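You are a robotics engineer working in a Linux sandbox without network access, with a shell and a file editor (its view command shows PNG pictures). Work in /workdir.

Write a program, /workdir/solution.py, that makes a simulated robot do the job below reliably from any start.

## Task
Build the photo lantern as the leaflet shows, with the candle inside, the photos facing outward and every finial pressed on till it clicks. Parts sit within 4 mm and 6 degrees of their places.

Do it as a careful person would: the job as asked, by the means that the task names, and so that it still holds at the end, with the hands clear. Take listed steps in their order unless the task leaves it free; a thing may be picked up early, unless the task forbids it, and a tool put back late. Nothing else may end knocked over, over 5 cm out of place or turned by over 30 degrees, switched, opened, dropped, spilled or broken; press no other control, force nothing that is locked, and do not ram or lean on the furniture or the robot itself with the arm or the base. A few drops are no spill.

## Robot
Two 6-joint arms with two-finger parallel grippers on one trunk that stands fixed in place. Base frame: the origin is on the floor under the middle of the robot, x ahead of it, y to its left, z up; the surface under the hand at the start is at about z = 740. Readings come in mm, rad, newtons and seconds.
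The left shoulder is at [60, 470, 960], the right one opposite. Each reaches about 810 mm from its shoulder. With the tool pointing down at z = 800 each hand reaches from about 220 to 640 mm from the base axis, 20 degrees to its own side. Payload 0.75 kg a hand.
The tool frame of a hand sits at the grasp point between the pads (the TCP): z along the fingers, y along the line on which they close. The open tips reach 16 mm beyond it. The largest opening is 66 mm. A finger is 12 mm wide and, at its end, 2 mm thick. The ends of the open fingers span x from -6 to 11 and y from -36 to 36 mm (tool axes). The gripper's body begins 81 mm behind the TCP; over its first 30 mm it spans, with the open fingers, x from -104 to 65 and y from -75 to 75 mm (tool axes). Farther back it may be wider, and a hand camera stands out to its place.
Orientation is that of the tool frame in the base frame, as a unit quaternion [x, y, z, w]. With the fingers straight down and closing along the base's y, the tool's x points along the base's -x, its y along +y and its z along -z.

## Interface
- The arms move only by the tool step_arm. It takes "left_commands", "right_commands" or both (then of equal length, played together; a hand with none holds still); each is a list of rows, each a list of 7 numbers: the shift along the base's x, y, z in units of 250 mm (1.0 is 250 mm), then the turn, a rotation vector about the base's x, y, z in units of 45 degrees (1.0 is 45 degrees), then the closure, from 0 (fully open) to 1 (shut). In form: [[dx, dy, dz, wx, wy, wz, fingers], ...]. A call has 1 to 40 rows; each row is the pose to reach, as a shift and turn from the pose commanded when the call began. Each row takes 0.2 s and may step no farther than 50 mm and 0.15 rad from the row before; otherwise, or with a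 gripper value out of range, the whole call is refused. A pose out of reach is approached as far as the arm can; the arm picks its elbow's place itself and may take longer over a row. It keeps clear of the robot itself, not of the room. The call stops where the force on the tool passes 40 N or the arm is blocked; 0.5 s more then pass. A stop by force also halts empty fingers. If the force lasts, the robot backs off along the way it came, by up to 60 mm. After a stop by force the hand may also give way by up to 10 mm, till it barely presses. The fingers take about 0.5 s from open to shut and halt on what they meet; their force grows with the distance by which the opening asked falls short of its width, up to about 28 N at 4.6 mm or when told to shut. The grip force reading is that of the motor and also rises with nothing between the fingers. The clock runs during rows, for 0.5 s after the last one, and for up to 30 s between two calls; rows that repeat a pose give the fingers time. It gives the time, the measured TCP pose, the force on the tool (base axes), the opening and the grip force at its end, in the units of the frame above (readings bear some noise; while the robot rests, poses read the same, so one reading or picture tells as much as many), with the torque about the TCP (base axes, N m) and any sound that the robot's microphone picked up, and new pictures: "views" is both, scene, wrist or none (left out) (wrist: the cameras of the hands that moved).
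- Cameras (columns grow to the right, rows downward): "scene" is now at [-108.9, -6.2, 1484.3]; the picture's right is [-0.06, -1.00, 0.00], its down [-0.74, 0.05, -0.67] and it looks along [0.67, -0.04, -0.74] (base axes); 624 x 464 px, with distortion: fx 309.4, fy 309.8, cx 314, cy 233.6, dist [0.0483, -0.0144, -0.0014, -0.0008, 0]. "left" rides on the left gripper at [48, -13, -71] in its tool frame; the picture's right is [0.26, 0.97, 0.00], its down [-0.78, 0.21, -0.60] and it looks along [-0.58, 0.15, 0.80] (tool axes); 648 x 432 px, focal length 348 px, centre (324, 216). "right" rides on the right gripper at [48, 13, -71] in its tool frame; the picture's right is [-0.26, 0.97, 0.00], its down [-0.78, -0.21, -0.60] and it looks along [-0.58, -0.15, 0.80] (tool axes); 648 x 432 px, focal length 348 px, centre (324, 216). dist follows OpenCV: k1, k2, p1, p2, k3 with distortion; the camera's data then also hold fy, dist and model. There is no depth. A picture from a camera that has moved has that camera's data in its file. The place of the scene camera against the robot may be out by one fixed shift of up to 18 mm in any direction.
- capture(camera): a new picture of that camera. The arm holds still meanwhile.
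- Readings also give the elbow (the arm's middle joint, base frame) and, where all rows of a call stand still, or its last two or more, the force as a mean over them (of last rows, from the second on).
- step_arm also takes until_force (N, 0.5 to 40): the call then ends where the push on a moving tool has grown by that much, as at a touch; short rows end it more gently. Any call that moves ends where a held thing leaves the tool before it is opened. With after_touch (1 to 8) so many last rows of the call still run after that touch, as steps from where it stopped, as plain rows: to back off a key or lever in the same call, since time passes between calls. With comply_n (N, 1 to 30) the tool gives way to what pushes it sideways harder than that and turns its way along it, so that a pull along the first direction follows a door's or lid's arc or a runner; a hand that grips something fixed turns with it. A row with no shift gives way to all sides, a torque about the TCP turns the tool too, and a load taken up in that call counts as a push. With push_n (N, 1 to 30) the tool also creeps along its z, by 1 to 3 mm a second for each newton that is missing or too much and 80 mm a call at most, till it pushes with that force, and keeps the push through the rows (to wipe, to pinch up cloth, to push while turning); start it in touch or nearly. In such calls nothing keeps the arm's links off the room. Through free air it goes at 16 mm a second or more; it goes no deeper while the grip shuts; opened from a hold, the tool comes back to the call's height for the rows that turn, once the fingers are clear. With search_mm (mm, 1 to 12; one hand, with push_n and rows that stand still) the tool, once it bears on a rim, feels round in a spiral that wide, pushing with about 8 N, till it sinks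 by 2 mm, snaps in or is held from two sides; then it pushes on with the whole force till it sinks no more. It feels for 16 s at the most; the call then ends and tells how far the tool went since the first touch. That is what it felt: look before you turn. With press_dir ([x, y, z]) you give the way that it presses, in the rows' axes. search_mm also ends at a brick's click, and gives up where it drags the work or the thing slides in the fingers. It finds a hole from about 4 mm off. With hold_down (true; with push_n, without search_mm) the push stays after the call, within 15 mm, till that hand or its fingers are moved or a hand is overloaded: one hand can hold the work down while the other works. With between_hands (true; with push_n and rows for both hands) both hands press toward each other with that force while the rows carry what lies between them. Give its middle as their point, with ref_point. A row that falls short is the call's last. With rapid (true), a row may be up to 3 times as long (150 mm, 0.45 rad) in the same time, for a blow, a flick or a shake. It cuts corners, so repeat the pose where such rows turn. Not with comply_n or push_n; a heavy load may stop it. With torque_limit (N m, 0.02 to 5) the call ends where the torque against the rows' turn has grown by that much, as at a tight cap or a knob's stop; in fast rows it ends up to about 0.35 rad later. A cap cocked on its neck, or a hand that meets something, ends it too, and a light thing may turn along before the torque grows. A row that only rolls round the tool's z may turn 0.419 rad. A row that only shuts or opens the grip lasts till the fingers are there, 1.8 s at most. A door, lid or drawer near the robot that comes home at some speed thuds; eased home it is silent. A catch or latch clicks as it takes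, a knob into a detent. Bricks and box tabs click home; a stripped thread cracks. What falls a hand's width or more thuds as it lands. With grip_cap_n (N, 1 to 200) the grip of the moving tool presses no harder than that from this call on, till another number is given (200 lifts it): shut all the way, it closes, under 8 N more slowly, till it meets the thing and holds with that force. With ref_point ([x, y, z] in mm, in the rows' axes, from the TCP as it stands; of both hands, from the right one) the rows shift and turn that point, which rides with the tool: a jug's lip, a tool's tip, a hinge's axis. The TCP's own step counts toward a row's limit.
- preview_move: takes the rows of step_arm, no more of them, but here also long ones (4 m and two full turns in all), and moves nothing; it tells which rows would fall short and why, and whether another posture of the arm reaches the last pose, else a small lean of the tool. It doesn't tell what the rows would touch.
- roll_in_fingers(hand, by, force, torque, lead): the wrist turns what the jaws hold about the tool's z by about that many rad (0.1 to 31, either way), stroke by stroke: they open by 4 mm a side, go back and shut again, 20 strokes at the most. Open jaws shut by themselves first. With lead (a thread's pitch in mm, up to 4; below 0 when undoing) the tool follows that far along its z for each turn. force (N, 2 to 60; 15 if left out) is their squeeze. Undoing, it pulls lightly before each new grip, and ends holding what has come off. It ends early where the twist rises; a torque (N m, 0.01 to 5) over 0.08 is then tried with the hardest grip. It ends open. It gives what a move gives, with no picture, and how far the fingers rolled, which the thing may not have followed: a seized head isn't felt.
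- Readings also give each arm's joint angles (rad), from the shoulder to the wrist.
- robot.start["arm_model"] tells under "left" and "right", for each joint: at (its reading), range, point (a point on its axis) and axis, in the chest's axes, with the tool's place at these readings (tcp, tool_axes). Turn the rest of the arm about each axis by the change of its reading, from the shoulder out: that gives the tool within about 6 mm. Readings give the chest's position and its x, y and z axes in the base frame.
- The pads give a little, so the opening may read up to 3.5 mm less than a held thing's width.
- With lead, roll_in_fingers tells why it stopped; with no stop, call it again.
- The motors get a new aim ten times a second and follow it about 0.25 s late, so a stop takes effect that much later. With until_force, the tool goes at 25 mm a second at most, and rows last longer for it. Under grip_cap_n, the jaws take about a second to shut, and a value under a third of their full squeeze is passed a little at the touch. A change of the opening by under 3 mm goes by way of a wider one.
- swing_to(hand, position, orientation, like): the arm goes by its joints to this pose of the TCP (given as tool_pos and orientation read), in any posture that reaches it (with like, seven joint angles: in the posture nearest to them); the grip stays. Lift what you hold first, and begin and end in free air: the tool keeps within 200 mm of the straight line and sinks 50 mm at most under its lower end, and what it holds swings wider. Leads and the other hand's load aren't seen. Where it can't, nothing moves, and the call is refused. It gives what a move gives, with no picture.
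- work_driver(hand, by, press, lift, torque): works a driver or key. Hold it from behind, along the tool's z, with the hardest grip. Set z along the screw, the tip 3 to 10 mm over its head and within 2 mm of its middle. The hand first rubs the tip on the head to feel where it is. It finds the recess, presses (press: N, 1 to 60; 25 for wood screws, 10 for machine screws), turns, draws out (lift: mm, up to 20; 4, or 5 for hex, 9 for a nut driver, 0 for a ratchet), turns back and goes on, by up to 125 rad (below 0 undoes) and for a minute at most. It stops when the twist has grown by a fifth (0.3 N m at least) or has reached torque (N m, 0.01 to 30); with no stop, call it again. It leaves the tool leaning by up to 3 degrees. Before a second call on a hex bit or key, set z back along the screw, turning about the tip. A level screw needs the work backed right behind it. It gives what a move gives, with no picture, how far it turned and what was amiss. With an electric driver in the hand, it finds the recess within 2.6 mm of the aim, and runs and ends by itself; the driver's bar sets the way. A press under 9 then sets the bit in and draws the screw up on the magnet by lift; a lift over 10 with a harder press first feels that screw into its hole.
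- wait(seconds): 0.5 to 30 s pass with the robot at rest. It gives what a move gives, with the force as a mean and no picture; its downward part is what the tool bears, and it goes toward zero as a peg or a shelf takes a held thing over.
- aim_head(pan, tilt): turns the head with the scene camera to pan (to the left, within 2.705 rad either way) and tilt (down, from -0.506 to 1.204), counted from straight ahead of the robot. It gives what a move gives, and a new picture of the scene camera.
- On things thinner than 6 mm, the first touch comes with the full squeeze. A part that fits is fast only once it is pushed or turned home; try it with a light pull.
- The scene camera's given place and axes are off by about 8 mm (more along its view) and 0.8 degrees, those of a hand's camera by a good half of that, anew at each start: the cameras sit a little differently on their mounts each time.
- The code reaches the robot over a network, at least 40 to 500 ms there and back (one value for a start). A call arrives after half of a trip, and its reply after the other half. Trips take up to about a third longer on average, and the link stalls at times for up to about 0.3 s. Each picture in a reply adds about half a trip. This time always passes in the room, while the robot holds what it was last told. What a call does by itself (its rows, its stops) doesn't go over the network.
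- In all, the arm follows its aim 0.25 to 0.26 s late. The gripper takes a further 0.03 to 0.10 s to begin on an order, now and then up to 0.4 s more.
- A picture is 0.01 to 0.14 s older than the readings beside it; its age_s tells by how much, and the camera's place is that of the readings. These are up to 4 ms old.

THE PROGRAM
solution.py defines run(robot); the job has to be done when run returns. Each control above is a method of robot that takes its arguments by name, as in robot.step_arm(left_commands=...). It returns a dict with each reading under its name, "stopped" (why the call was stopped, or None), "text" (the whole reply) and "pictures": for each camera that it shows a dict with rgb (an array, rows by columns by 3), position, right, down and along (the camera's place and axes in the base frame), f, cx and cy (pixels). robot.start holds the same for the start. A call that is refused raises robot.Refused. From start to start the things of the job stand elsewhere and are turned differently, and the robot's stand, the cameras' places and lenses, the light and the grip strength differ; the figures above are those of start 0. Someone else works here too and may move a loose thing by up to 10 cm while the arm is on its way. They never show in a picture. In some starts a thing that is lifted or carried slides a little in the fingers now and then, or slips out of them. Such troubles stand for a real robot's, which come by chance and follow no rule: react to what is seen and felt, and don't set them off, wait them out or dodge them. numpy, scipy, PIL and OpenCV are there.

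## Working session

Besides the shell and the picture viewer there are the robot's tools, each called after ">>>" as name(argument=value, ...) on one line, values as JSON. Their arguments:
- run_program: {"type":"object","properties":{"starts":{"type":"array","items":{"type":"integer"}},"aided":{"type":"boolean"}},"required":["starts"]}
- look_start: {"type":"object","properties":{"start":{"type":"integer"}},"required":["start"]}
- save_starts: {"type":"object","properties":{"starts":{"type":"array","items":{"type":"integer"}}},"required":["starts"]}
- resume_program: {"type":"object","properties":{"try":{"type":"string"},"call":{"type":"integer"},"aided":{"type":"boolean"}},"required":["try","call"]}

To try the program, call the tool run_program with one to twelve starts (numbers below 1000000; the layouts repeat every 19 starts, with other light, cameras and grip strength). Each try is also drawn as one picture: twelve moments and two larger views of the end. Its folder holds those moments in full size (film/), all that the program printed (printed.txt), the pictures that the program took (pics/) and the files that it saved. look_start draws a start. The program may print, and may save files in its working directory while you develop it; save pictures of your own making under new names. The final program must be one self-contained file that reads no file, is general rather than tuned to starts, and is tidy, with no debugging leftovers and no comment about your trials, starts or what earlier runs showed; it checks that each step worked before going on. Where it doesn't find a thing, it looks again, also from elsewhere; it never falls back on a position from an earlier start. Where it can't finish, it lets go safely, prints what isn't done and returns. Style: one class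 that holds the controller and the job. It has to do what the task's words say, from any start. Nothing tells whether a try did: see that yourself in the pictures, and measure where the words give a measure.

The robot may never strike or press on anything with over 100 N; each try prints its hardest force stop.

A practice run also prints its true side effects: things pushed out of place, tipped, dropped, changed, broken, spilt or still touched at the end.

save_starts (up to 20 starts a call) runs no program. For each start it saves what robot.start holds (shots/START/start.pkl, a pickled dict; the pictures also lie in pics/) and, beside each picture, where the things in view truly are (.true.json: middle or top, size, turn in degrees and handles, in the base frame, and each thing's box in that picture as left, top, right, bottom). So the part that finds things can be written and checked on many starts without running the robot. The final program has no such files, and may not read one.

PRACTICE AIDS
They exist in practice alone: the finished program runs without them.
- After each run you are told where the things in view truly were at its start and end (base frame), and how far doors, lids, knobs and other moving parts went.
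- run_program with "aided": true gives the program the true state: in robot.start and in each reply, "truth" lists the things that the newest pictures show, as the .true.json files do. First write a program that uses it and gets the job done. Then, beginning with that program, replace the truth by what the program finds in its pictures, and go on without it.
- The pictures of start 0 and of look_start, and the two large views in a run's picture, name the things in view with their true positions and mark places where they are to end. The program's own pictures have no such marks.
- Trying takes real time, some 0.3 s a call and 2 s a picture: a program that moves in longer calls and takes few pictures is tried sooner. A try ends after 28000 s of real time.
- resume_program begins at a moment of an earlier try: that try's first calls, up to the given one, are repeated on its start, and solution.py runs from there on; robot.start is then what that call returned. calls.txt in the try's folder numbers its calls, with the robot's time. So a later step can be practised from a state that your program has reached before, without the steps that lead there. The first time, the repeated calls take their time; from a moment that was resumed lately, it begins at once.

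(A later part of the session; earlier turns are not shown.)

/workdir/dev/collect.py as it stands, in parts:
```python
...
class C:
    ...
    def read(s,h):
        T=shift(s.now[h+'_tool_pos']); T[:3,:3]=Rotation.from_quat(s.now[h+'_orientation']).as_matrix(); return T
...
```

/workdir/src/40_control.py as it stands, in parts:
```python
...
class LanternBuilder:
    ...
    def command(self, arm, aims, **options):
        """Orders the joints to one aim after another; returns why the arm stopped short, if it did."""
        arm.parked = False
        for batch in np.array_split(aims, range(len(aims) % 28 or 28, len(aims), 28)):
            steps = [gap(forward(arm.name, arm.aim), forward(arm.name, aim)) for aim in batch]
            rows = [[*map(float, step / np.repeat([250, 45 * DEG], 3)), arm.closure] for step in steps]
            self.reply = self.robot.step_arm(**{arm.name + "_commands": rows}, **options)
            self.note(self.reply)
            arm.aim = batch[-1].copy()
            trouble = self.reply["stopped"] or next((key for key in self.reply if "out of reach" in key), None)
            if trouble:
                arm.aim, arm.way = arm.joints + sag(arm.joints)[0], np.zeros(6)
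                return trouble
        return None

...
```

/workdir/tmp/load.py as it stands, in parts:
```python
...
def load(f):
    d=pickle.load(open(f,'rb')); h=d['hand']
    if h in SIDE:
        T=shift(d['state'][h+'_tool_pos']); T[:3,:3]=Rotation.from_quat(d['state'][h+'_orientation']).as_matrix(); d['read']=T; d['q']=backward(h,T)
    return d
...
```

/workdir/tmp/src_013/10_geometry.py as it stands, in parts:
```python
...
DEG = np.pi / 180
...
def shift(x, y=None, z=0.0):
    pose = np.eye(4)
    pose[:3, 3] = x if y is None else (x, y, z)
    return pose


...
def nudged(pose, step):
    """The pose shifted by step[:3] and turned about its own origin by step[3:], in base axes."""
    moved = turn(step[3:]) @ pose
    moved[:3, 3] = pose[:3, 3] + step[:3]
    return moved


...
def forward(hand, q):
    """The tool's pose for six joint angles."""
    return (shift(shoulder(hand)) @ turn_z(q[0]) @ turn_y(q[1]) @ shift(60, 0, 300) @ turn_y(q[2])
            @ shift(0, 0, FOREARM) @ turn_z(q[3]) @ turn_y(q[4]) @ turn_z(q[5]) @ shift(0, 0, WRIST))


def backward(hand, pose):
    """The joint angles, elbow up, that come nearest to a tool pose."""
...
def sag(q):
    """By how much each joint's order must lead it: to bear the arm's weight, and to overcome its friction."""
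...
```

```bash
cd /workdir && sed -n 262,296p src/60_job.py; ls runs | tail -20; ls runs/014*20* | head -50; cat runs/014*_20/trace.txt | tail -120
```

```text
        """Lowers the top onto the six pins."""
        arm, pin = self.left, PILLAR_LENGTH - PILLAR_SHOULDER
        if not arm.held:
            self.locate(arm, self.base)
        self.fetch([self.top], [TOP_SEAT], KNOB_GRIP, [arm], 40)
        goal = levelled(self.base.pose) @ TOP_SEAT
        self.travel(arm, self.holding_at(arm, raised(goal, pin + 15)))
        self.see_held(arm, self.snap(arm))
        self.hover(arm, raised(goal, pin + 6), 0.45 * DEG)
        if not self.feel_for(arm, place(self.top.grasp), raised(goal, pin), (1.5, 1.5), (1.8, 1.8), 9, 6):
            raise RuntimeError("the top did not go onto the pins")
        self.seat(arm, 50)

    # ------------------------------------------------------------ slides

    def turn_lantern(self, heading):
        """Turns the lantern on the table by its knob."""
        arm = self.left
        for _ in range(5):
            angle = wrap(heading - yaw(self.base.pose))
            if abs(angle) < 7 * DEG:
                return
            angle, top = np.clip(angle, -80 * DEG, 80 * DEG), self.expected(self.top)
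            effort, plans = self.judge(arm, KNOB_GRIP.opening, [self.top], lift=40), []
            for tilt in KNOB_GRIP.tilts:
                grasp = grasp_of(KNOB_GRIP, tilt)
                for tools in zip(*(tool_poses(self.top, top @ turn_z(angle * share), grasp) for share in (0, 0.5, 1))):
                    plans.append(SimpleNamespace(cost=max(map(effort, tools)) + tilt / 12, arm=arm, grasp=grasp, tool=tools[0], grip=KNOB_GRIP))
            plan = min(plans, key=lambda plan: plan.cost)
            if plan.cost == np.inf:
                raise RuntimeError("the lantern's knob is out of reach")
            self.take_hold(self.top, plan)
            top, start, turned = levelled(self.top.pose), tool_of(arm), 0.0
            asked = 0.0
            while abs(angle - turned) > 3 * DEG and abs(asked) < abs(angle) + 25 * DEG:
013_start19
013_start20
013_start21
013_start22
013_start24
013_start27
013_start28
013_start31
014_start19
014_start20
014_start21
014_start22
014_start23
014_start24
014_start25
014_start26
014_start27
014_start28
014_start31
014_start33
calls.txt
film
film.png
pics
printed.txt
rec.pkl
solution.py
trace.txt
v002.jpg
v003.jpg
v004.jpg
v005.jpg
v006.jpg
v007.jpg
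v008.jpg
v009.jpg
v010.jpg
v011.jpg
v012.jpg
v013.jpg
v014.jpg
v015.jpg
v016.jpg
v017.jpg
v018.jpg
v019.jpg
v020.jpg
v021.jpg
v022.jpg
v023.jpg
v024.jpg
v025.jpg
v026.jpg
v027.jpg
v028.jpg
v029.jpg
v030.jpg
v031.jpg
v032.jpg
v033.jpg
v034.jpg
v035.jpg
v036.jpg
v037.jpg
v038.jpg
v039.jpg
v040.jpg
v041.jpg
v042.jpg
v043.jpgcat: 'runs/014*_20/trace.txt': No such file or directory
```

```bash
cd /workdir && cat runs/014_start20/trace.txt | sed -n '/set_pillar/,$p' | cut -c1-190 | head -150
```

```text
[128/32] STEP set_pillar clock 358.7 real 362
[128/32] set_pillar
[128/32] plan . pillar 1 . [387.7 -64.9 746. ] . 45 -> ('left', np.float64(1.07), 'tilt 14', array([ 0.1,  0.5,  1.7, -0.1,  0.8,  0.6]))
[128/32] pick pillar 1 . 35
[128/32] take_hold pillar 1 .
[130/32] travel right [ 300. -470. 1080.] -> [-0.9 -0.1 -1.2  0.1  0.  -0.1] F [6.3 1.1 3.4]
[131/32] set_fingers left 27 -> 26.6
[132/32] travel left [547.4 488.1 876.5] -> [ 0.9  0.  -1.9 -0.2 -0.2  0.2] F [ 3.9 -0.5  4.1]
[133/33]    fit brown share 0.75 n 117 [-0.9  0.3  1.4  0.1 -0.4 -0. ] at [543.2 488.9 747.4]
[133/33] find . pillar 1 10 -> True
[134/33] glide left [543.8 488.2 837.9] 14 -> [-0.3 -0.6 -1.2  0.2 -0.1 -0. ] F [ 1.3 -0.9  2.9]
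[134/33] align left [543.8 488.2 837.9] 1.8 0.020943951023931952 2 -> [-0.3 -0.6 -1.2  0.2 -0.1 -0. ] F [ 1.3 -0.9  2.9]
[136/33] set_fingers left 0 -> 10.6
[137/33] glide left [544.7 488.5 874. ] 10 -> [ 1.2  1.1  3.3  0.3 -0.3 -0.1] F [-0.2  0.2 -6.3]
[139/33] travel left [375.7 -41.2 875.1] -> [ 0.6  0.4 -0.8  0.   0.6  0.3] F [ 1.4 -3.8  3.5]
[140/34]    fit brown share 0.83 n 145 [ 1.  -1.3 -1.1 -1.  -1.1 -0.1] at [375.9 -40.6 783.2]
[140/34] see_held left . -> True
[140/34]    fit wood share 1.00 n 99 [ 0.5 -0.2  0.8 -0.1  0.   0.1] at [371.4  15.1 740.8]
[140/34] find . base 6 -> True
[141/34] glide left [390.1 -67.5 864.9] 14 -> [ 0.1 -1.4  1.   0.  -0.1 -0.3] F [-12.1  19.3  -1. ]
[141/34] align left [390.1 -67.5 864.9] 3.5 0.013962634015954637 -> [ 0.1 -1.4  1.   0.  -0.1 -0.3] F [-12.1  19.3  -1. ]
[142/35]    fit brown share 0.89 n 157 [-1.5  1.7 -0.2  1.3  1.1 -0.1] at [386.7 -62.1 771.1]
[142/35] see_held left . -> True
[142/35]    fit wood share 1.00 n 74 [ 0.1  0.1  0.6 -0.1 -0.   0. ] at [371.5  15.2 740.6]
[142/35] find . base 6 -> True
[143/35] glide left [390.  -66.9 865.1] 14 -> [-1.  -0.3  0.4 -0.2 -0.3 -0.3] F [ 14.4 -21.1  -0.7]
[143/35] align left [390.  -66.9 865.1] 3.5 0.013962634015954637 -> [-1.  -0.3  0.4 -0.2 -0.3 -0.3] F [ 14.4 -21.1  -0.7]
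[144/36]    fit brown share 0.81 n 143 [-0.5  0.6  0.   0.4  0.3 -0.1] at [388.6 -63.8 771.8]
[144/36] see_held left . -> True
[144/36]    fit wood share 1.00 n 72 [-0.  -0.2  0.6 -0.1 -0.   0. ] at [371.5  15.  740.6]
[144/36] find . base 6 -> True
[145/36] land left [26.6 -0.4 89.1] [388.5 -65.2 766.8] 0.012 -> [2.1 1.5 0.2]
[146/36] land left [26.6 -0.4 89.1] [388.5 -65.2 766.8] 0.012 -> [-1.   0.9  1.1]
[147/36] land left [26.6 -0.4 89.1] [388.5 -65.2 766.8] 0.012 -> [-4.6  0.6 -2.1]
[148/36] land left [26.6 -0.4 89.1] [388.5 -65.2 766.8] 0.012 -> [ 0.5 -0.8 -1.4]
[149/36] descend left [26.6 -0.4 89.1] 6.085568600565011 -> [390.2 -68.5 765. ] F [-5.   7.3  3.5]
[150/36] land left [26.6 -0.4 89.1] [388.5 -64.9 766.8] 0.012 -> [ 1.7  1.  -0.5]
[151/36] land left [26.6 -0.4 89.1] [388.5 -64.9 766.8] 0.012 -> [ 0.2 -1.7  2.2]
[152/36] land left [26.6 -0.4 89.1] [388.5 -64.9 766.8] 0.012 -> [-0.4  1.  -0.1]
[153/36] land left [26.6 -0.4 89.1] [388.5 -64.9 766.8] 0.012 -> [0.6 0.2 0.2]
[154/36] descend left [26.6 -0.4 89.1] 7.6626716534580055 -> [390.9 -68.2 764.8] F [-9.2 13.5  2.1]
[155/36] land left [26.6 -0.4 89.1] [388.1 -64.5 766.8] 0.012 -> [-1.9 -0.5 -1.4]
[156/36] land left [26.6 -0.4 89.1] [388.1 -64.5 766.8] 0.012 -> [0.5 1.8 0.5]
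[157/36] land left [26.6 -0.4 89.1] [388.1 -64.5 766.8] 0.012 -> [-1.4 -1.1 -0.9]
[158/36] land left [26.6 -0.4 89.1] [388.1 -64.5 766.8] 0.012 -> [-0.  -0.6  0.8]
[159/36] descend left [26.6 -0.4 89.1] 8.270195555959504 -> [388.8 -67.2 765. ] F [-10.6  17.7   4.2]
[159/36] feel_for left [26.6 -0.4 89.1] [388.5 -65.2 764.3] . . 5 3 -> False
[160/36] land left [26.6 -0.4 89.1] [388.5 -65.2 772.3] -> [1.9 1.2 1.5]
[161/37]    fit brown share 0.82 n 146 [ 0.4 -0.6  0.  -0.3 -0.2 -0.1] at [390.9 -66.8 773.8]
[161/37] see_held left . -> True
[161/37]    fit wood share 1.00 n 71 [ 0.1  0.2  0.6 -0.1 -0.  -0. ] at [371.6  15.2 740.6]
[161/37] find . base 6 -> True
[162/37] land left [25.9 -0.4 89.2] [388.6 -65.  766.8] 0.012 -> [-4.3 -0.2 -2.2]
[163/37] land left [25.9 -0.4 89.2] [388.6 -65.  766.8] 0.012 -> [ 2.2 -0.1 -0.3]
[164/37] land left [25.9 -0.4 89.2] [388.6 -65.  766.8] 0.012 -> [-0.5 -0.6  0.4]
[165/37] descend left [25.9 -0.4 89.2] 7.893644697695436 -> [390.3 -68.2 764.9] F [ 2.9 -5.5  5.2]
[166/37] land left [25.9 -0.4 89.2] [388.9 -65.3 766.8] 0.012 -> [-3.1 -0.3  0.8]
[167/37] land left [25.9 -0.4 89.2] [388.9 -65.3 766.8] 0.012 -> [2.3 0.5 2.5]
[168/37] land left [25.9 -0.4 89.2] [388.9 -65.3 766.8] 0.012 -> [-3.4 -1.1 -2.9]
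[169/37] land left [25.9 -0.4 89.2] [388.9 -65.3 766.8] 0.012 -> [-0.6  1.1 -0.5]
[170/37] descend left [25.9 -0.4 89.2] 6.994738041389269 -> [391.6 -66.4 764.7] F [-12.1  17.3   3.7]
[171/37] land left [25.9 -0.4 89.2] [388.9 -65.5 766.8] 0.012 -> [ 0.1 -1.4  1.1]
[172/37] land left [25.9 -0.4 89.2] [388.9 -65.5 766.8] 0.012 -> [-3.1  0.5 -2.2]
[173/37] land left [25.9 -0.4 89.2] [388.9 -65.5 766.8] 0.012 -> [ 1.4  0.4 -0.8]
[174/37] land left [25.9 -0.4 89.2] [388.9 -65.5 766.8] 0.012 -> [-0.7  0.4  1.3]
[175/37] descend left [25.9 -0.4 89.2] 8.781604057945401 -> [389.9 -66.6 765. ] F [-8.  14.3  3.6]
[175/37] feel_for left [25.9 -0.4 89.2] [388.6 -65.  764.3] . . 5 3 -> False
[176/37] land left [25.9 -0.4 89.2] [388.6 -65.  772.3] -> [ 2.8 -0.5 -1.1]
[177/38]    fit brown share 0.78 n 137 [-0.9  1.6  0.1  1.   0.6 -0.1] at [388.3 -65.5 770.2]
[177/38] see_held left . -> True
[177/38]    fit wood share 0.99 n 73 [-0.1 -0.3  0.6 -0.1 -0.  -0. ] at [371.5  14.9 740.6]
[177/38] find . base 6 -> True
[178/38] glide left [389.9 -67.1 865. ] 14 -> [-1.4 -0.3  0.7 -0.1 -0.1 -0.5] F [ 13.3 -21.7  -1.6]
[178/38] align left [389.9 -67.1 865. ] 3.5 0.013962634015954637 -> [-1.4 -0.3  0.7 -0.1 -0.1 -0.5] F [ 13.3 -21.7  -1.6]
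[179/39]    fit brown share 0.82 n 146 [ 0.2 -0.2 -0.2 -0.1 -0.1 -0.1] at [390.2 -65.1 771.2]
[179/39] see_held left . -> True
[179/39]    fit wood share 1.00 n 73 [ 0.2  0.2  0.5 -0.1 -0.   0. ] at [371.7  15.1 740.5]
[179/39] find . base 6 -> True
[180/39] land left [27.5 -0.4 88.9] [388.7 -65.1 766.7] 0.012 -> [ 0.5 -1.5  0.5]
[181/39] land left [27.5 -0.4 88.9] [388.7 -65.1 766.7] 0.012 -> [-1.6 -0.5 -1. ]
[182/39] land left [27.5 -0.4 88.9] [388.7 -65.1 766.7] 0.012 -> [-3.5 -0.7 -2.2]
[183/39] land left [27.5 -0.4 88.9] [388.7 -65.1 766.7] 0.012 -> [ 0.4  0.3 -1. ]
[184/39] descend left [27.5 -0.4 88.9] 6.453356957627648 -> [391.2 -67.1 764.7] F [-10.   14.2   2.1]
[185/39] land left [27.5 -0.4 88.9] [388.5 -64.5 766.7] 0.012 -> [-0.9  0.4 -0.4]
[186/39] land left [27.5 -0.4 88.9] [388.5 -64.5 766.7] 0.012 -> [-1.1 -0.3 -1.4]
[187/39] land left [27.5 -0.4 88.9] [388.5 -64.5 766.7] 0.012 -> [ 0.6 -1.   0.1]
[188/39] descend left [27.5 -0.4 88.9] 7.569888091248458 -> [389.3 -66.3 764.6] F [-10.3  15.4   4.2]
[189/39] land left [27.5 -0.4 88.9] [388.4 -64.4 766.7] 0.012 -> [-0.5  0.9  0.6]
[190/39] land left [27.5 -0.4 88.9] [388.4 -64.4 766.7] 0.012 -> [2.3 0.1 2.4]
[191/39] land left [27.5 -0.4 88.9] [388.4 -64.4 766.7] 0.012 -> [-2.1  0.9 -2. ]
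[192/39] land left [27.5 -0.4 88.9] [388.4 -64.4 766.7] 0.012 -> [-0.1  0.1 -0. ]
[193/39] descend left [27.5 -0.4 88.9] 7.468055861583252 -> [389.6 -66.  764.9] F [-8.6 13.2  3.2]
[193/39] feel_for left [27.5 -0.4 88.9] [388.7 -65.1 764.2] . . 5 3 -> False
[194/39] land left [27.5 -0.4 88.9] [388.7 -65.1 772.2] -> [ 0.3 -0.1  2.4]
[195/40]    fit brown share 0.78 n 139 [-0.7  0.6  0.2  0.3  0.4 -0.1] at [388.1 -64.8 774.6]
[195/40] see_held left . -> True
[195/40]    fit wood share 1.00 n 71 [-0.2 -0.2  0.6 -0.2 -0.  -0. ] at [371.5  14.9 740.6]
[195/40] find . base 6 -> True
[196/40] land left [28.2 -0.7 88.5] [388.4 -65.2 766.8] 0.012 -> [-1.7 -1.1 -1.7]
[197/40] land left [28.2 -0.7 88.5] [388.4 -65.2 766.8] 0.012 -> [ 0.2  0.5 -1.6]
[198/40] descend left [28.2 -0.7 88.5] 5.940420917477468 -> [391.1 -67.8 765. ] F [-1.2  0.   4.6]
[199/40] land left [28.2 -0.7 88.5] [388.1 -65.  766.8] 0.012 -> [-0.5 -1.1  1.9]
[200/40] land left [28.2 -0.7 88.5] [388.1 -65.  766.8] 0.012 -> [-2.5 -0.  -1.6]
[201/40] land left [28.2 -0.7 88.5] [388.1 -65.  766.8] 0.012 -> [0.  0.2 0.7]
[202/40] descend left [28.2 -0.7 88.5] 8.15316296969445 -> [391.5 -69.2 765.1] F [ 0.3 -1.   5.4]
[203/40] land left [28.2 -0.7 88.5] [388.6 -66.  766.8] 0.012 -> [-2.7 -1.3 -0.7]
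[204/40] land left [28.2 -0.7 88.5] [388.6 -66.  766.8] 0.012 -> [-3.2  0.4 -0.8]
[205/40] land left [28.2 -0.7 88.5] [388.6 -66.  766.8] 0.012 -> [0.2 0.4 0.6]
[206/40] descend left [28.2 -0.7 88.5] 8.127484213737034 -> [390.  -67.1 765. ] F [-4.5  6.   5.1]
[206/40] feel_for left [28.2 -0.7 88.5] [388.4 -65.2 764.3] . . 5 3 -> False
[207/40] land left [28.2 -0.7 88.5] [388.4 -65.2 772.3] -> [-2.7 -0.1 -2.4]
[208/41]    fit brown share 0.82 n 149 [-0.3  0.4  0.   0.2  0.1 -0. ] at [386.7 -62.7 769.9]
[208/41] see_held left . -> True
[208/41]    fit wood share 1.00 n 70 [-0.2  0.   0.6 -0.1 -0.   0.1] at [371.3  14.9 740.6]
[208/41] find . base 6 -> True
[208/41] TROUBLE RuntimeError('the pillar 1 did not go in')
[209/41] travel left [ 300.  470. 1080.] -> [-1.2  0.5  0.7  0.2  0.4 -0.4] F [ 6.8 -1.7  3.8]
[210/42] survey -> [('base', 'wood', [371.0, 15.0]), ('top', 'wood', [397.0, 493.0]), ('candle', 'white', [472.0, 273.0]), ('leaflet', 'white', [726.0, 191.0]), ('pillar rack', 'rack', [585.
[210/42] set_pillar
[211/42] travel left [373.9 -36.4 876.3] -> [ 0.6  0.6  0.3 -0.3  0.   0.3] F [-8.1 14.9 -0.5]
[212/43]    fit brown share 0.82 n 146 [ 0.7 -0.7  0.  -0.5 -0.4 -0. ] at [372.6 -35.4 782.9]
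[212/43] see_held left . -> True
[212/43]    fit wood share 1.00 n 100 [ 0.2  0.1  0.7 -0.1 -0.  -0. ] at [371.5  15.1 740.7]
[212/43] find . base 6 -> True
[213/43] glide left [390.  -67.  864.9] 14 -> [0.  0.3 0.3 0.3 0.3 0.2] F [-9.8 18.6 -1.3]
[213/43] align left [390.  -67.  864.9] 3.5 0.013962634015954637 -> [0.  0.3 0.3 0.3 0.3 0.2] F [-9.8 18.6 -1.3]
[214/44]    fit brown share 0.76 n 136 [-0.2  0.3 -0.   0.2  0.1 -0.1] at [389.1 -65.7 772. ]
[214/44] see_held left . -> True
[214/44]    fit wood share 1.00 n 70 [ 0.2 -0.1  0.8 -0.1 -0.  -0. ] at [371.7  15.  740.8]
[214/44] find . base 6 -> True
[215/44] land left [28.1 -0.6 88.5] [388.6 -65.2 767. ] 0.012 -> [-2.4 -1.   0.9]
[216/44] land left [28.1 -0.6 88.5] [388.6 -65.2 767. ] 0.012 -> [ 2.3 -0.5  0.5]
[217/44] land left [28.1 -0.6 88.5] [388.6 -65.2 767. ] 0.012 -> [-0.4 -0.2  0.7]
[218/44] descend left [28.1 -0.6 88.5] 8.193378767607783 -> [391.  -68.4 765. ] F [-0.4 -1.   5. ]
[219/44] land left [28.1 -0.6 88.5] [388.9 -65.7 767. ] 0.012 -> [-1.  -0.6  2.3]
[220/44] land left [28.1 -0.6 88.5] [388.9 -65.7 767. ] 0.012 -> [-0.1 -0.3  0.9]
[221/44] descend left [28.1 -0.6 88.5] 8.393955122845682 -> [389.2 -65.6 764.7] F [-6.3  8.7  5.1]
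[222/44] land left [28.1 -0.6 88.5] [389.1 -65.2 767. ] 0.012 -> [-4.  -1.  -3.8]
[223/44] land left [28.1 -0.6 88.5] [389.1 -65.2 767. ] 0.012 -> [-1.2 -1.2 -0.4]
[224/44] land left [28.1 -0.6 88.5] [389.1 -65.2 767. ] 0.012 -> [-2.   0.6 -0.1]
[225/44] land left [28.1 -0.6 88.5] [389.1 -65.2 767. ] 0.012 -> [1.2 0.4 0.2]
[226/44] descend left [28.1 -0.6 88.5] 7.683921344931605 -> [392.4 -69.3 764.8] F [-10.9  15.5   3.1]
[226/44] feel_for left [28.1 -0.6 88.5] [388.6 -65.2 764.5] . . 5 3 -> False
[227/44] land left [28.1 -0.6 88.5] [388.6 -65.2 772.5] -> [-3.6 -0.7 -1.4]
[228/45]    fit brown share 0.88 n 157 [-0.2 -0.3  0.  -0.5 -0.1 -0. ] at [386.2 -62.4 770.8]
[228/45] see_held left . -> True
[228/45]    fit wood share 1.00 n 73 [-0.2  0.2  0.7 -0.1 -0.   0. ] at [371.5  15.2 740.7]
[228/45] find . base 6 -> True
[229/45] land left [27.9 -0.9 88.5] [388.5 -65.  766.9] 0.012 -> [-1.6 -0.3 -1.6]
[230/45] land left [27.9 -0.9 88.5] [388.5 -65.  766.9] 0.012 -> [ 2.7 -0.1  1.1]
```

```bash
cd /workdir && cat tmp/load.py; cat dev/mont.py; cat runs/014_start20/printed.txt | head -30
```

```text
import pickle,glob,sys,time
for f in sorted(glob.glob('/workdir/src/[123]*.py')): exec(open(f).read())
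np.set_printoptions(linewidth=220,suppress=True,precision=2)
def load(f):
    d=pickle.load(open(f,'rb')); h=d['hand']
    if h in SIDE:
        T=shift(d['state'][h+'_tool_pos']); T[:3,:3]=Rotation.from_quat(d['state'][h+'_orientation']).as_matrix(); d['read']=T; d['q']=backward(h,T)
    return d
def truth(run,n): 
    T=pickle.load(open(glob.glob(run+'/00_*.pkl')[0],'rb'))['truth']; return [t for t in T if n in t['name']]
def tpose(t): return shift(t['centre'][0],t['centre'][1],t['foot_top_z'][0])@turn_z(t['yaw']*DEG)
def draw(view,fits=(),lines=(),sc=1):
    im=np.clip(view.rgb[...,::-1],0,255).astype(np.uint8).copy()
    if sc!=1: im=cv2.resize(im,None,fx=sc,fy=sc,interpolation=cv2.INTER_CUBIC)
    for model,pose in lines:
        p,n=outline(view,model,pose)
        for u in (project(view,carry(pose,p))+.5)*sc-.5: cv2.circle(im,(int(round(u[0])),int(round(u[1]))),0 if sc<2 else 1,(255,255,0),-1)
    for r in fits:
        if hasattr(r,'pixels'):
            for u,a in zip((r.pixels+.5)*sc-.5,r.agree): cv2.circle(im,(int(round(u[0])),int(round(u[1]))),1,(0,255,0) if a else (0,0,255),-1)
    return im if view.rgb.shape[0]!=432 else im[::-1,::-1].copy()
def sheet(ims,cols=3,sc=1.,out='/workdir/tmp/a.png'):
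    ims=[cv2.resize(i,None,fx=sc,fy=sc,interpolation=cv2.INTER_AREA) if sc!=1 else i for i in ims]
    H=max(i.shape[0] for i in ims);W=max(i.shape[1] for i in ims); ims=[cv2.copyMakeBorder(i,0,H-i.shape[0],0,W-i.shape[1],0) for i in ims]
    while len(ims)%cols: ims.append(ims[0]*0)
    cv2.imwrite(out,np.vstack([np.hstack(ims[i:i+cols]) for i in range(0,len(ims),cols)]))
RUNS=sorted(glob.glob('/workdir/runs/012_*'))
def cview(f):
    import os
    d=load(f); h=d['hand']; e=pickle.load(open('/workdir/tmp/anch.pkl','rb'))[os.path.dirname(f)][h]
    v=make_view(d,true_tool(h,d['q'],e)@true_mount(h,e)); v.hand=h; v.tool=true_tool(h,d['q'],e); v.d=d; return v
def crop(v,im,p,w,sc):
    u=(project(v,p)+.5)*sc; 
    if v.rgb.shape[0]==432: u=np.array([648,432])*sc-u
    im=cv2.copyMakeBorder(im,w,w,w,w,0); x,y=np.clip(u.astype(int),0,[im.shape[1]-2*w,im.shape[0]-2*w]); return im[y:y+2*w,x:x+2*w]
import sys,pickle,cv2,numpy as np
def mont(fs,out='/workdir/tmp/a.png',cols=3,sc=1.0,rot=True):
    ims=[]
    for f in fs:
        im=pickle.load(open(f,'rb'))['rgb'][:,:,::-1] if f.endswith('pkl') else cv2.imread(f)
        if rot and im.shape[0]==432 and not f.endswith("jpg"): im=cv2.rotate(im,cv2.ROTATE_180)
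        im=cv2.resize(im,(int(648*sc),int(432*sc)),interpolation=cv2.INTER_AREA if sc<1 else cv2.INTER_CUBIC)
        cv2.putText(im,f.split('/')[-1][:-4],(5,18),0,.6,(0,255,255),2); ims.append(im)
    while len(ims)%cols: ims.append(np.zeros_like(ims[0]))
    cv2.imwrite(out,np.vstack([np.hstack(ims[i:i+cols]) for i in range(0,len(ims),cols)]))
if __name__=='__main__': mont(sys.argv[3:],cols=int(sys.argv[1]),sc=float(sys.argv[2]))
Trying again: the pillar 1 did not go in
Trying again: the pillar 1 did not go in
[332/59] Traceback (most recent call last):
  File "solution.py", line 1252, in seat
    raise RuntimeError(f"the {arm.held.name} did not go all the way in")
RuntimeError: the pillar 1 did not go all the way in

[332/59] end real 1017 s, clock 898.3
```

```bash
cd /workdir && cat > tmp/rec.py <<'E'
exec(open('/workdir/tmp/load.py').read())
import io
def rec(run): return pickle.load(open(f'/workdir/runs/{run}/rec.pkl','rb'))
def reading(o,h):
    T=shift(o[h+'_tool_pos']); T[:3,:3]=Rotation.from_quat(o[h+'_orientation']).as_matrix(); return T
E
cat > tmp/l1.py <<'E'
exec(open('/workdir/tmp/rec.py').read())
R=rec(sys.argv[1])['rec']
np.set_printoptions(precision=1)
a,b=int(sys.argv[2]),int(sys.argv[3])
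q0=None
print([k for k in R[a]['o']])
for i in range(a,b):
    r=R[i]
    if r['name']!='step_arm' or 'left_commands' not in r['k']: print(i+1,r['name']); continue
    aim0=r['aim'][0]; row=np.array(r['k']['left_commands'][-1])
    A=nudged(forward('left',aim0),row[:6]*np.repeat([250,45*DEG],3)); qa=backward('left',A)
    q=backward('left',reading(r['o'],'left'))
    if q0 is None: q0=q
    print(i+1,r['stack'][-2][:7].ljust(7),'aim',(qa-q0)*1e3,'q',(q-q0)*1e3,'a-q-w',(qa-q-sag(q)[0])*1e3, np.array(r['o']['left_contact_force']))
print(q0,sag(q0)[1]*1e3)
E
python3 tmp/l1.py 014_start20 140 200 | sed 's/  */ /g'
```

```text
['stopped', 'text', 'clock', 'left_tool_pos', 'left_orientation', 'left_contact_force', 'left_moment', 'left_opening', 'left_gripper_force', 'left_joint angles', 'left_elbow', 'right_tool_pos', 'right_orientation', 'right_contact_force', 'right_moment', 'right_opening', 'right_gripper_force', 'right_joint angles', 'right_elbow', "left joints allow a turn about the tool's z of", 'chest position', 'chest axes', 'head pan, tilt', 'truth']
141 drive aim [ 3.7 -6.2 -32.4 1.2 7.8 -2.5] q [0. 0. 0. 0. 0. 0.] a-q-w [ 3.7 21.6 -23.3 1.3 10. -2.5] [-12.1 19.3 -1. ]
142 capture
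143 drive aim [ -7.3 -84.5 79.5 6.2 -73.9 -0.5] q [ -0.3 -30.6 61. 3.6 -55.6 -1.3] a-q-w [ -7. -26.2 27.7 2.7 -15.8 0.7] [ 14.4 -21.1 -0.7]
144 capture
145 land aim [ 4. -28.9 32.6 6.2 -65.5 -0.5] q [ 0.6 -21.8 61. 3.2 -73.3 -0.2] a-q-w [ 3.4 20.7 -19.3 3. 10.4 -0.4] [-12.6 18.9 -1.3]
146 land aim [ 3.8 -42.3 59.7 6.2 -65.5 -0.5] q [ 0.8 -37.6 88.4 1.3 -81.3 0.5] a-q-w [ 3. 22.9 -19.5 5. 18.4 -1. ] [-2. 1.4 1.2]
147 land aim [ 4.6 -47.4 70.2 6.2 -65.5 -0.5] q [ -1.8 -28.7 79.1 7.3 -64.8 0. ] a-q-w [ 6.4 8.9 0.3 -1.1 1.7 -0.5] [-10.3 15.1 0.8]
148 land aim [ 2. -36.6 48.3 6.2 -65.5 -0.5] q [ -3.1 -6.2 34. 3.7 -48.6 0.4] a-q-w [ 5.1 -2.7 23.4 2.5 -14.5 -1. ] [-12.3 19. -0.8]
149 descend aim [ 2.2 -17. 34. 6.2 -65.5 -0.5] q [ -2.6 -4.3 33.1 4.7 -60.3 -1. ] a-q-w [ 4.8 15.1 10.1 1.5 -2.6 0.4] [-5. 7.3 3.5]
150 land aim [ 3.6 -34.3 43.5 6.2 -65.5 -0.5] q [ -1.2 -18.9 57. 6.6 -68.7 -2.7] a-q-w [ 4.8 12.3 -4.4 -0.4 5.8 2.1] [-12.9 19.3 -0.7]
151 land aim [ 2.8 -39.8 54.5 6.2 -65.5 -0.5] q [ -3.8 -26.6 62.9 3.3 -64.1 -3. ] a-q-w [ 6.6 14.5 0.8 2.9 1.1 2.4] [-5.2 7.3 0.9]
152 land aim [ 4.3 -36.7 48.3 6.2 -65.5 -0.5] q [ -0. -17.6 52.1 4.4 -57.2 -1.1] a-q-w [ 4.3 8.6 5.3 1.8 -5.9 0.6] [-9.1 12.5 -0.1]
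153 land aim [ 3.7 -32.1 39.1 6.2 -65.5 -0.5] q [ -1.5 -20. 56.6 4.6 -63.5 -0.9] a-q-w [ 5.2 15.6 -8.4 1.7 0.5 0.3] [-11. 17.6 0.4]
154 descend aim [ 3.8 -15.3 30.8 6.2 -65.5 -0.5] q [ -0.9 -8.3 42.1 3.7 -67.9 -1.8] a-q-w [ 4.8 20.9 -2.1 2.6 5. 1.3] [-9.2 13.5 2.1]
155 land aim [ 3.8 -40.9 56.5 6.2 -65.5 -0.5] q [ -1.3 -22. 64.2 1.6 -59.2 1.6] a-q-w [ 5.1 8.8 1.5 4.7 -3.9 -2.2] [-11. 18.9 -1.3]
156 land aim [ 4.6 -35.1 44.8 6.2 -65.5 -0.5] q [ 1. -24.9 65.2 4.1 -67.3 -0. ] a-q-w [ 3.7 17.6 -11.3 2.1 4.3 -0.5] [-6.6 10.6 1.1]
157 land aim [ 3.5 -40.4 55.6 6.2 -65.5 -0.5] q [ -4.1 -24.6 68. 5.9 -63.3 -1. ] a-q-w [ 7.7 11.8 -3.2 0.3 0.3 0.5] [-11. 19. -1.1]
158 land aim [ 2.8 -37.8 50.3 6.2 -65.5 -0.5] q [ -3.5 -24.4 62.8 6. -62.6 -3.2] a-q-w [ 6.3 14.3 -3.4 0.2 -0.4 2.6] [-12.1 19.6 -0.6]
159 descend aim [ 2.3 -18.7 38.1 6.2 -65.5 -0.5] q [ -2.5 -9.8 43.6 3. -61.6 -1.6] a-q-w [ 4.8 18.9 3.6 3.3 -1.4 1.1] [-10.6 17.7 4.2]
160 land aim [ 4. -47.8 52.4 6.2 -65.5 -0.5] q [ -0.2 -40.7 76.2 4.2 -76. -0.2] a-q-w [ 4.3 20.5 -14.6 2. 13.1 -0.4] [-1.5 2.2 2.4]
161 capture
162 land aim [ 4. -48.3 71.6 6.2 -65.5 -0.5] q [ -2. -25.9 73.4 5.7 -58.5 -1.6] a-q-w [ 5.9 5.2 7.3 0.5 -4.6 1. ] [-11.1 17.2 0.8]
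163 land aim [ 3.2 -34.5 43.7 6.2 -65.5 -0.5] q [ -2.7 -16.4 51.7 5.4 -64. 0.5] a-q-w [ 5.8 9.7 1.2 0.8 1. -1.1] [-12.8 19.1 -1.6]
164 land aim [ 3.2 -38.2 51.2 6.2 -65.5 -0.5] q [ -2.7 -23.9 62.7 4.9 -61.3 -2.1] a-q-w [ 5.8 13.3 -2.4 1.3 -1.7 1.6] [-9.3 13.6 0.5]
165 descend aim [ 2.9 -19.5 39. 6.2 -65.5 -0.5] q [ -2.7 -14.9 54.4 5.9 -73. -2.9] a-q-w [ 5.6 23.2 -6.3 0.4 10.1 2.4] [ 2.9 -5.5 5.2]
166 land aim [ 3.4 -43.1 61.2 6.2 -65.5 -0.5] q [ -1.1 -36. 84.6 3.8 -69.5 -2. ] a-q-w [ 4.5 20.5 -14.3 2.4 6.4 1.5] [-2. 2.1 1.5]
167 land aim [ 4.3 -40.6 56.3 6.2 -65.5 -0.5] q [ -1. -29.6 69.2 4. -75.8 1.9] a-q-w [ 5.3 16.7 -3.7 2.2 12.9 -2.5] [ 1.9 -4. 3.2]
168 land aim [ 4. -44.8 64.8 6.2 -65.5 -0.5] q [ -2. -23.4 71.5 2.7 -62.4 0.8] a-q-w [ 6. 6.2 2.4 3.6 -0.7 -1.3] [-8.3 13.5 0.8]
169 land aim [ 4.7 -36.1 47. 6.2 -65.5 -0.5] q [ 0.5 -20.3 58.7 4.1 -60.9 1.2] a-q-w [ 4.2 11.9 -2.5 2.1 -2.1 -1.8] [-10.3 15.8 0.1]
170 descend aim [ 5.4 -18.6 36.2 6.2 -65.5 -0.5] q [ 0.4 -14.8 54.4 6.1 -70.2 -1. ] a-q-w [ 5. 24. -9. 0.1 7.3 0.5] [-12.1 17.3 3.7]
171 land aim [ 2.8 -40.7 56.5 6.2 -65.5 -0.5] q [ -3.9 -31. 75.5 4.5 -74.1 -4.9] a-q-w [ 6.7 17.9 -9.8 1.8 11.2 4.4] [-2.7 4.6 2.8]
172 land aim [ 3.7 -43.2 61.7 6.2 -65.5 -0.5] q [ -1. -21.7 66. 6. -59.7 -5.2] a-q-w [ 4.8 6.1 4.8 0.2 -3.3 4.7] [-11.3 17.9 -0.8]
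173 land aim [ 3.1 -33.8 42.5 6.2 -65.5 -0.5] q [ -0.5 -15.4 51.3 2.6 -63.7 -1.2] a-q-w [3.6 9.4 0.4 3.6 0.7 0.7] [-11.7 18.6 -0.3]
174 land aim [ 4.4 -36.4 47.9 6.2 -65.5 -0.5] q [ -1.2 -30. 72.4 4.7 -69.4 -2.3] a-q-w [ 5.6 21.2 -15.4 1.5 6.5 1.7] [-8.3 10.8 1.1]
175 descend aim [ 4.3 -20. 39.5 6.2 -65.5 -0.5] q [ -0.9 -8.7 40.9 3.5 -57.3 -0.1] a-q-w [ 5.1 16.5 7.8 2.7 -5.6 -0.5] [-8. 14.3 3.6]
176 land aim [ 4.1 -47.1 50.6 6.2 -65.5 -0.5] q [ -2.6 -26.8 57. 4. -64.6 -2.5] a-q-w [6.7 7.4 2.8 2.3 1.7 2. ] [-10. 16.8 -1.2]
177 capture
178 drive aim [ -4. -111.2 136. 7.9 -126. -7.9] q [ -1.9 -60.8 125.2 8.6 -115.1 -10.7] a-q-w [ -2. -22.9 20. -0.6 -8.2 2.7] [ 13.3 -21.7 -1.6]
179 capture
180 land aim [ 1.5 -66.9 110.4 7.9 -122.1 -7.9] q [ -5.9 -59.1 135.3 8.8 -126.7 -8.5] a-q-w [ 7.4 19.8 -15.8 -0.9 7.3 0.5] [-9.6 13.6 0.7]
181 land aim [ 1.8 -73.6 124. 7.9 -122.1 -7.9] q [ -4.5 -66.1 153.4 10.1 -135.1 -11.9] a-q-w [ 6.4 20. -20.2 -2.1 15.8 4. ] [-6.7 9. 1. ]
182 land aim [ 1.4 -78.8 134.7 7.9 -122.1 -7.9] q [ -2.5 -61.5 147.2 4.8 -124.4 -9.6] a-q-w [ 3.9 10.1 -3.3 3.1 5. 1.7] [-10.1 15.3 0.2]
183 land aim [ 3.7 -72.2 121.2 7.9 -122.1 -7.9] q [ -2.1 -51.1 124.5 6.6 -120.1 -9.7] a-q-w [5.8 6.5 5.9 1.3 0.7 1.8] [-11.5 17.8 -1.2]
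184 descend aim [ 3.4 -52.9 106.9 7.9 -122.1 -7.9] q [ -1.3 -45.8 118.5 7.4 -126. -9.7] a-q-w [ 4.7 20.6 -2.5 0.5 6.6 1.7] [-10. 14.2 2.1]
185 land aim [ 2.6 -74.8 126.1 7.9 -122.1 -7.9] q [ -2. -58.9 137.1 7.1 -122.4 -6.9] a-q-w [ 4.6 11.6 -1.9 0.8 2.9 -1. ] [-8.8 13. 0.1]
186 land aim [ 2.6 -72.5 121.4 7.9 -122.1 -7.9] q [ -4.2 -58.5 139.5 9.7 -124.3 -9.8] a-q-w [ 6.8 13.5 -8.9 -1.8 4.9 1.8] [-10.9 18.5 -0.9]
187 land aim [ 1.6 -73.7 123.8 7.9 -122.1 -7.9] q [ -2.5 -58.8 136. 2.7 -126. -8. ] a-q-w [ 4.1 12.6 -3. 5.2 6.6 0.1] [-11.2 17.1 -0.8]
188 descend aim [ 2.4 -55.4 112.7 7.9 -122.1 -7.9] q [ -2.4 -49.2 125. 5.3 -125.3 -6.9] a-q-w [ 4.7 21.4 -3.2 2.6 5.9 -1.1] [-10.3 15.4 4.2]
189 land aim [ 3.4 -74.8 126.1 7.9 -122.1 -7.9] q [ -0.4 -59.7 135.4 5.2 -120.7 -7.6] a-q-w [ 3.8 12.3 -0.1 2.8 1.2 -0.3] [-6.4 10.1 1.7]
190 land aim [ 3.5 -71.9 120.2 7.9 -122.1 -7.9] q [ -3.4 -61.7 134.7 8.3 -128.1 -7.6] a-q-w [ 7. 17.3 -5.4 -0.4 8.8 -0.3] [-3. 3.5 2.9]
191 land aim [ 2.1 -76.6 129.6 7.9 -122.1 -7.9] q [ -1. -58.2 140.2 7. -121.5 -7. ] a-q-w [ 3.1 9.1 -1.5 0.9 2.1 -0.9] [-11.8 17.9 0. ]
192 land aim [ 2.7 -72.5 121.3 7.9 -122.1 -7.9] q [ -1.3 -61.7 141.9 4.1 -127.8 -5.4] a-q-w [ 4. 16.7 -11.4 3.9 8.4 -2.5] [-11.5 17.7 -0.7]
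193 descend aim [ 3.5 -56.9 115.3 7.9 -122.1 -7.9] q [ -0.8 -52. 129.7 3.2 -128.1 -6.4] a-q-w [ 4.3 22.7 -5.3 4.8 8.7 -1.5] [-8.6 13.2 3.2]
194 land aim [ 4.2 -87.6 133.8 7.9 -122.1 -7.9] q [ -3.1 -77.6 147.5 7.7 -127.5 -9.9] a-q-w [ 7.4 17.4 -4.5 0.3 8.2 2. ] [-4.7 4.9 1.2]
195 capture
196 land aim [ 1.6 -73.5 124.7 7.9 -122.1 -7.9] q [ -3.7 -56.4 137.1 5.3 -125.9 -5.4] a-q-w [ 5.3 10.4 -3.3 2.7 6.4 -2.6] [-9. 14.8 -0.5]
197 land aim [ 3.2 -70.6 118.8 7.9 -122.1 -7.9] q [ -2.1 -49.6 123.8 7.4 -123. -8.9] a-q-w [5.3 6.6 4.1 0.5 3.6 0.9] [-12.2 18.5 -0.2]
198 descend aim [ 3.2 -52.5 105.7 7.9 -122.1 -7.9] q [ -1.9 -47.4 122.3 8.6 -134.5 -10.6] a-q-w [ 5.1 22.5 -7.5 -0.6 15.2 2.7] [-1.2 0. 4.6]
199 land aim [ 1.7 -77. 131.6 7.9 -122.1 -7.9] q [ -3.3 -63.5 139.7 3.5 -126.8 -6.2] a-q-w [ 5. 13.9 1.1 4.5 7.5 -1.7] [-2.2 3. 2.8]
200 land aim [ 3.7 -72.2 121.9 7.9 -122.1 -7.9] q [ -3. -53.5 130.2 7.2 -116.3 -6.2] a-q-w [ 6.7 8.8 0.9 0.7 -3.2 -1.7] [-12.3 17.8 -0.9]
[-1. 1. 0.6 -0. 1.3 0.1] [ 5. 14.8 6.2 0.6 0.4 5.6]
```

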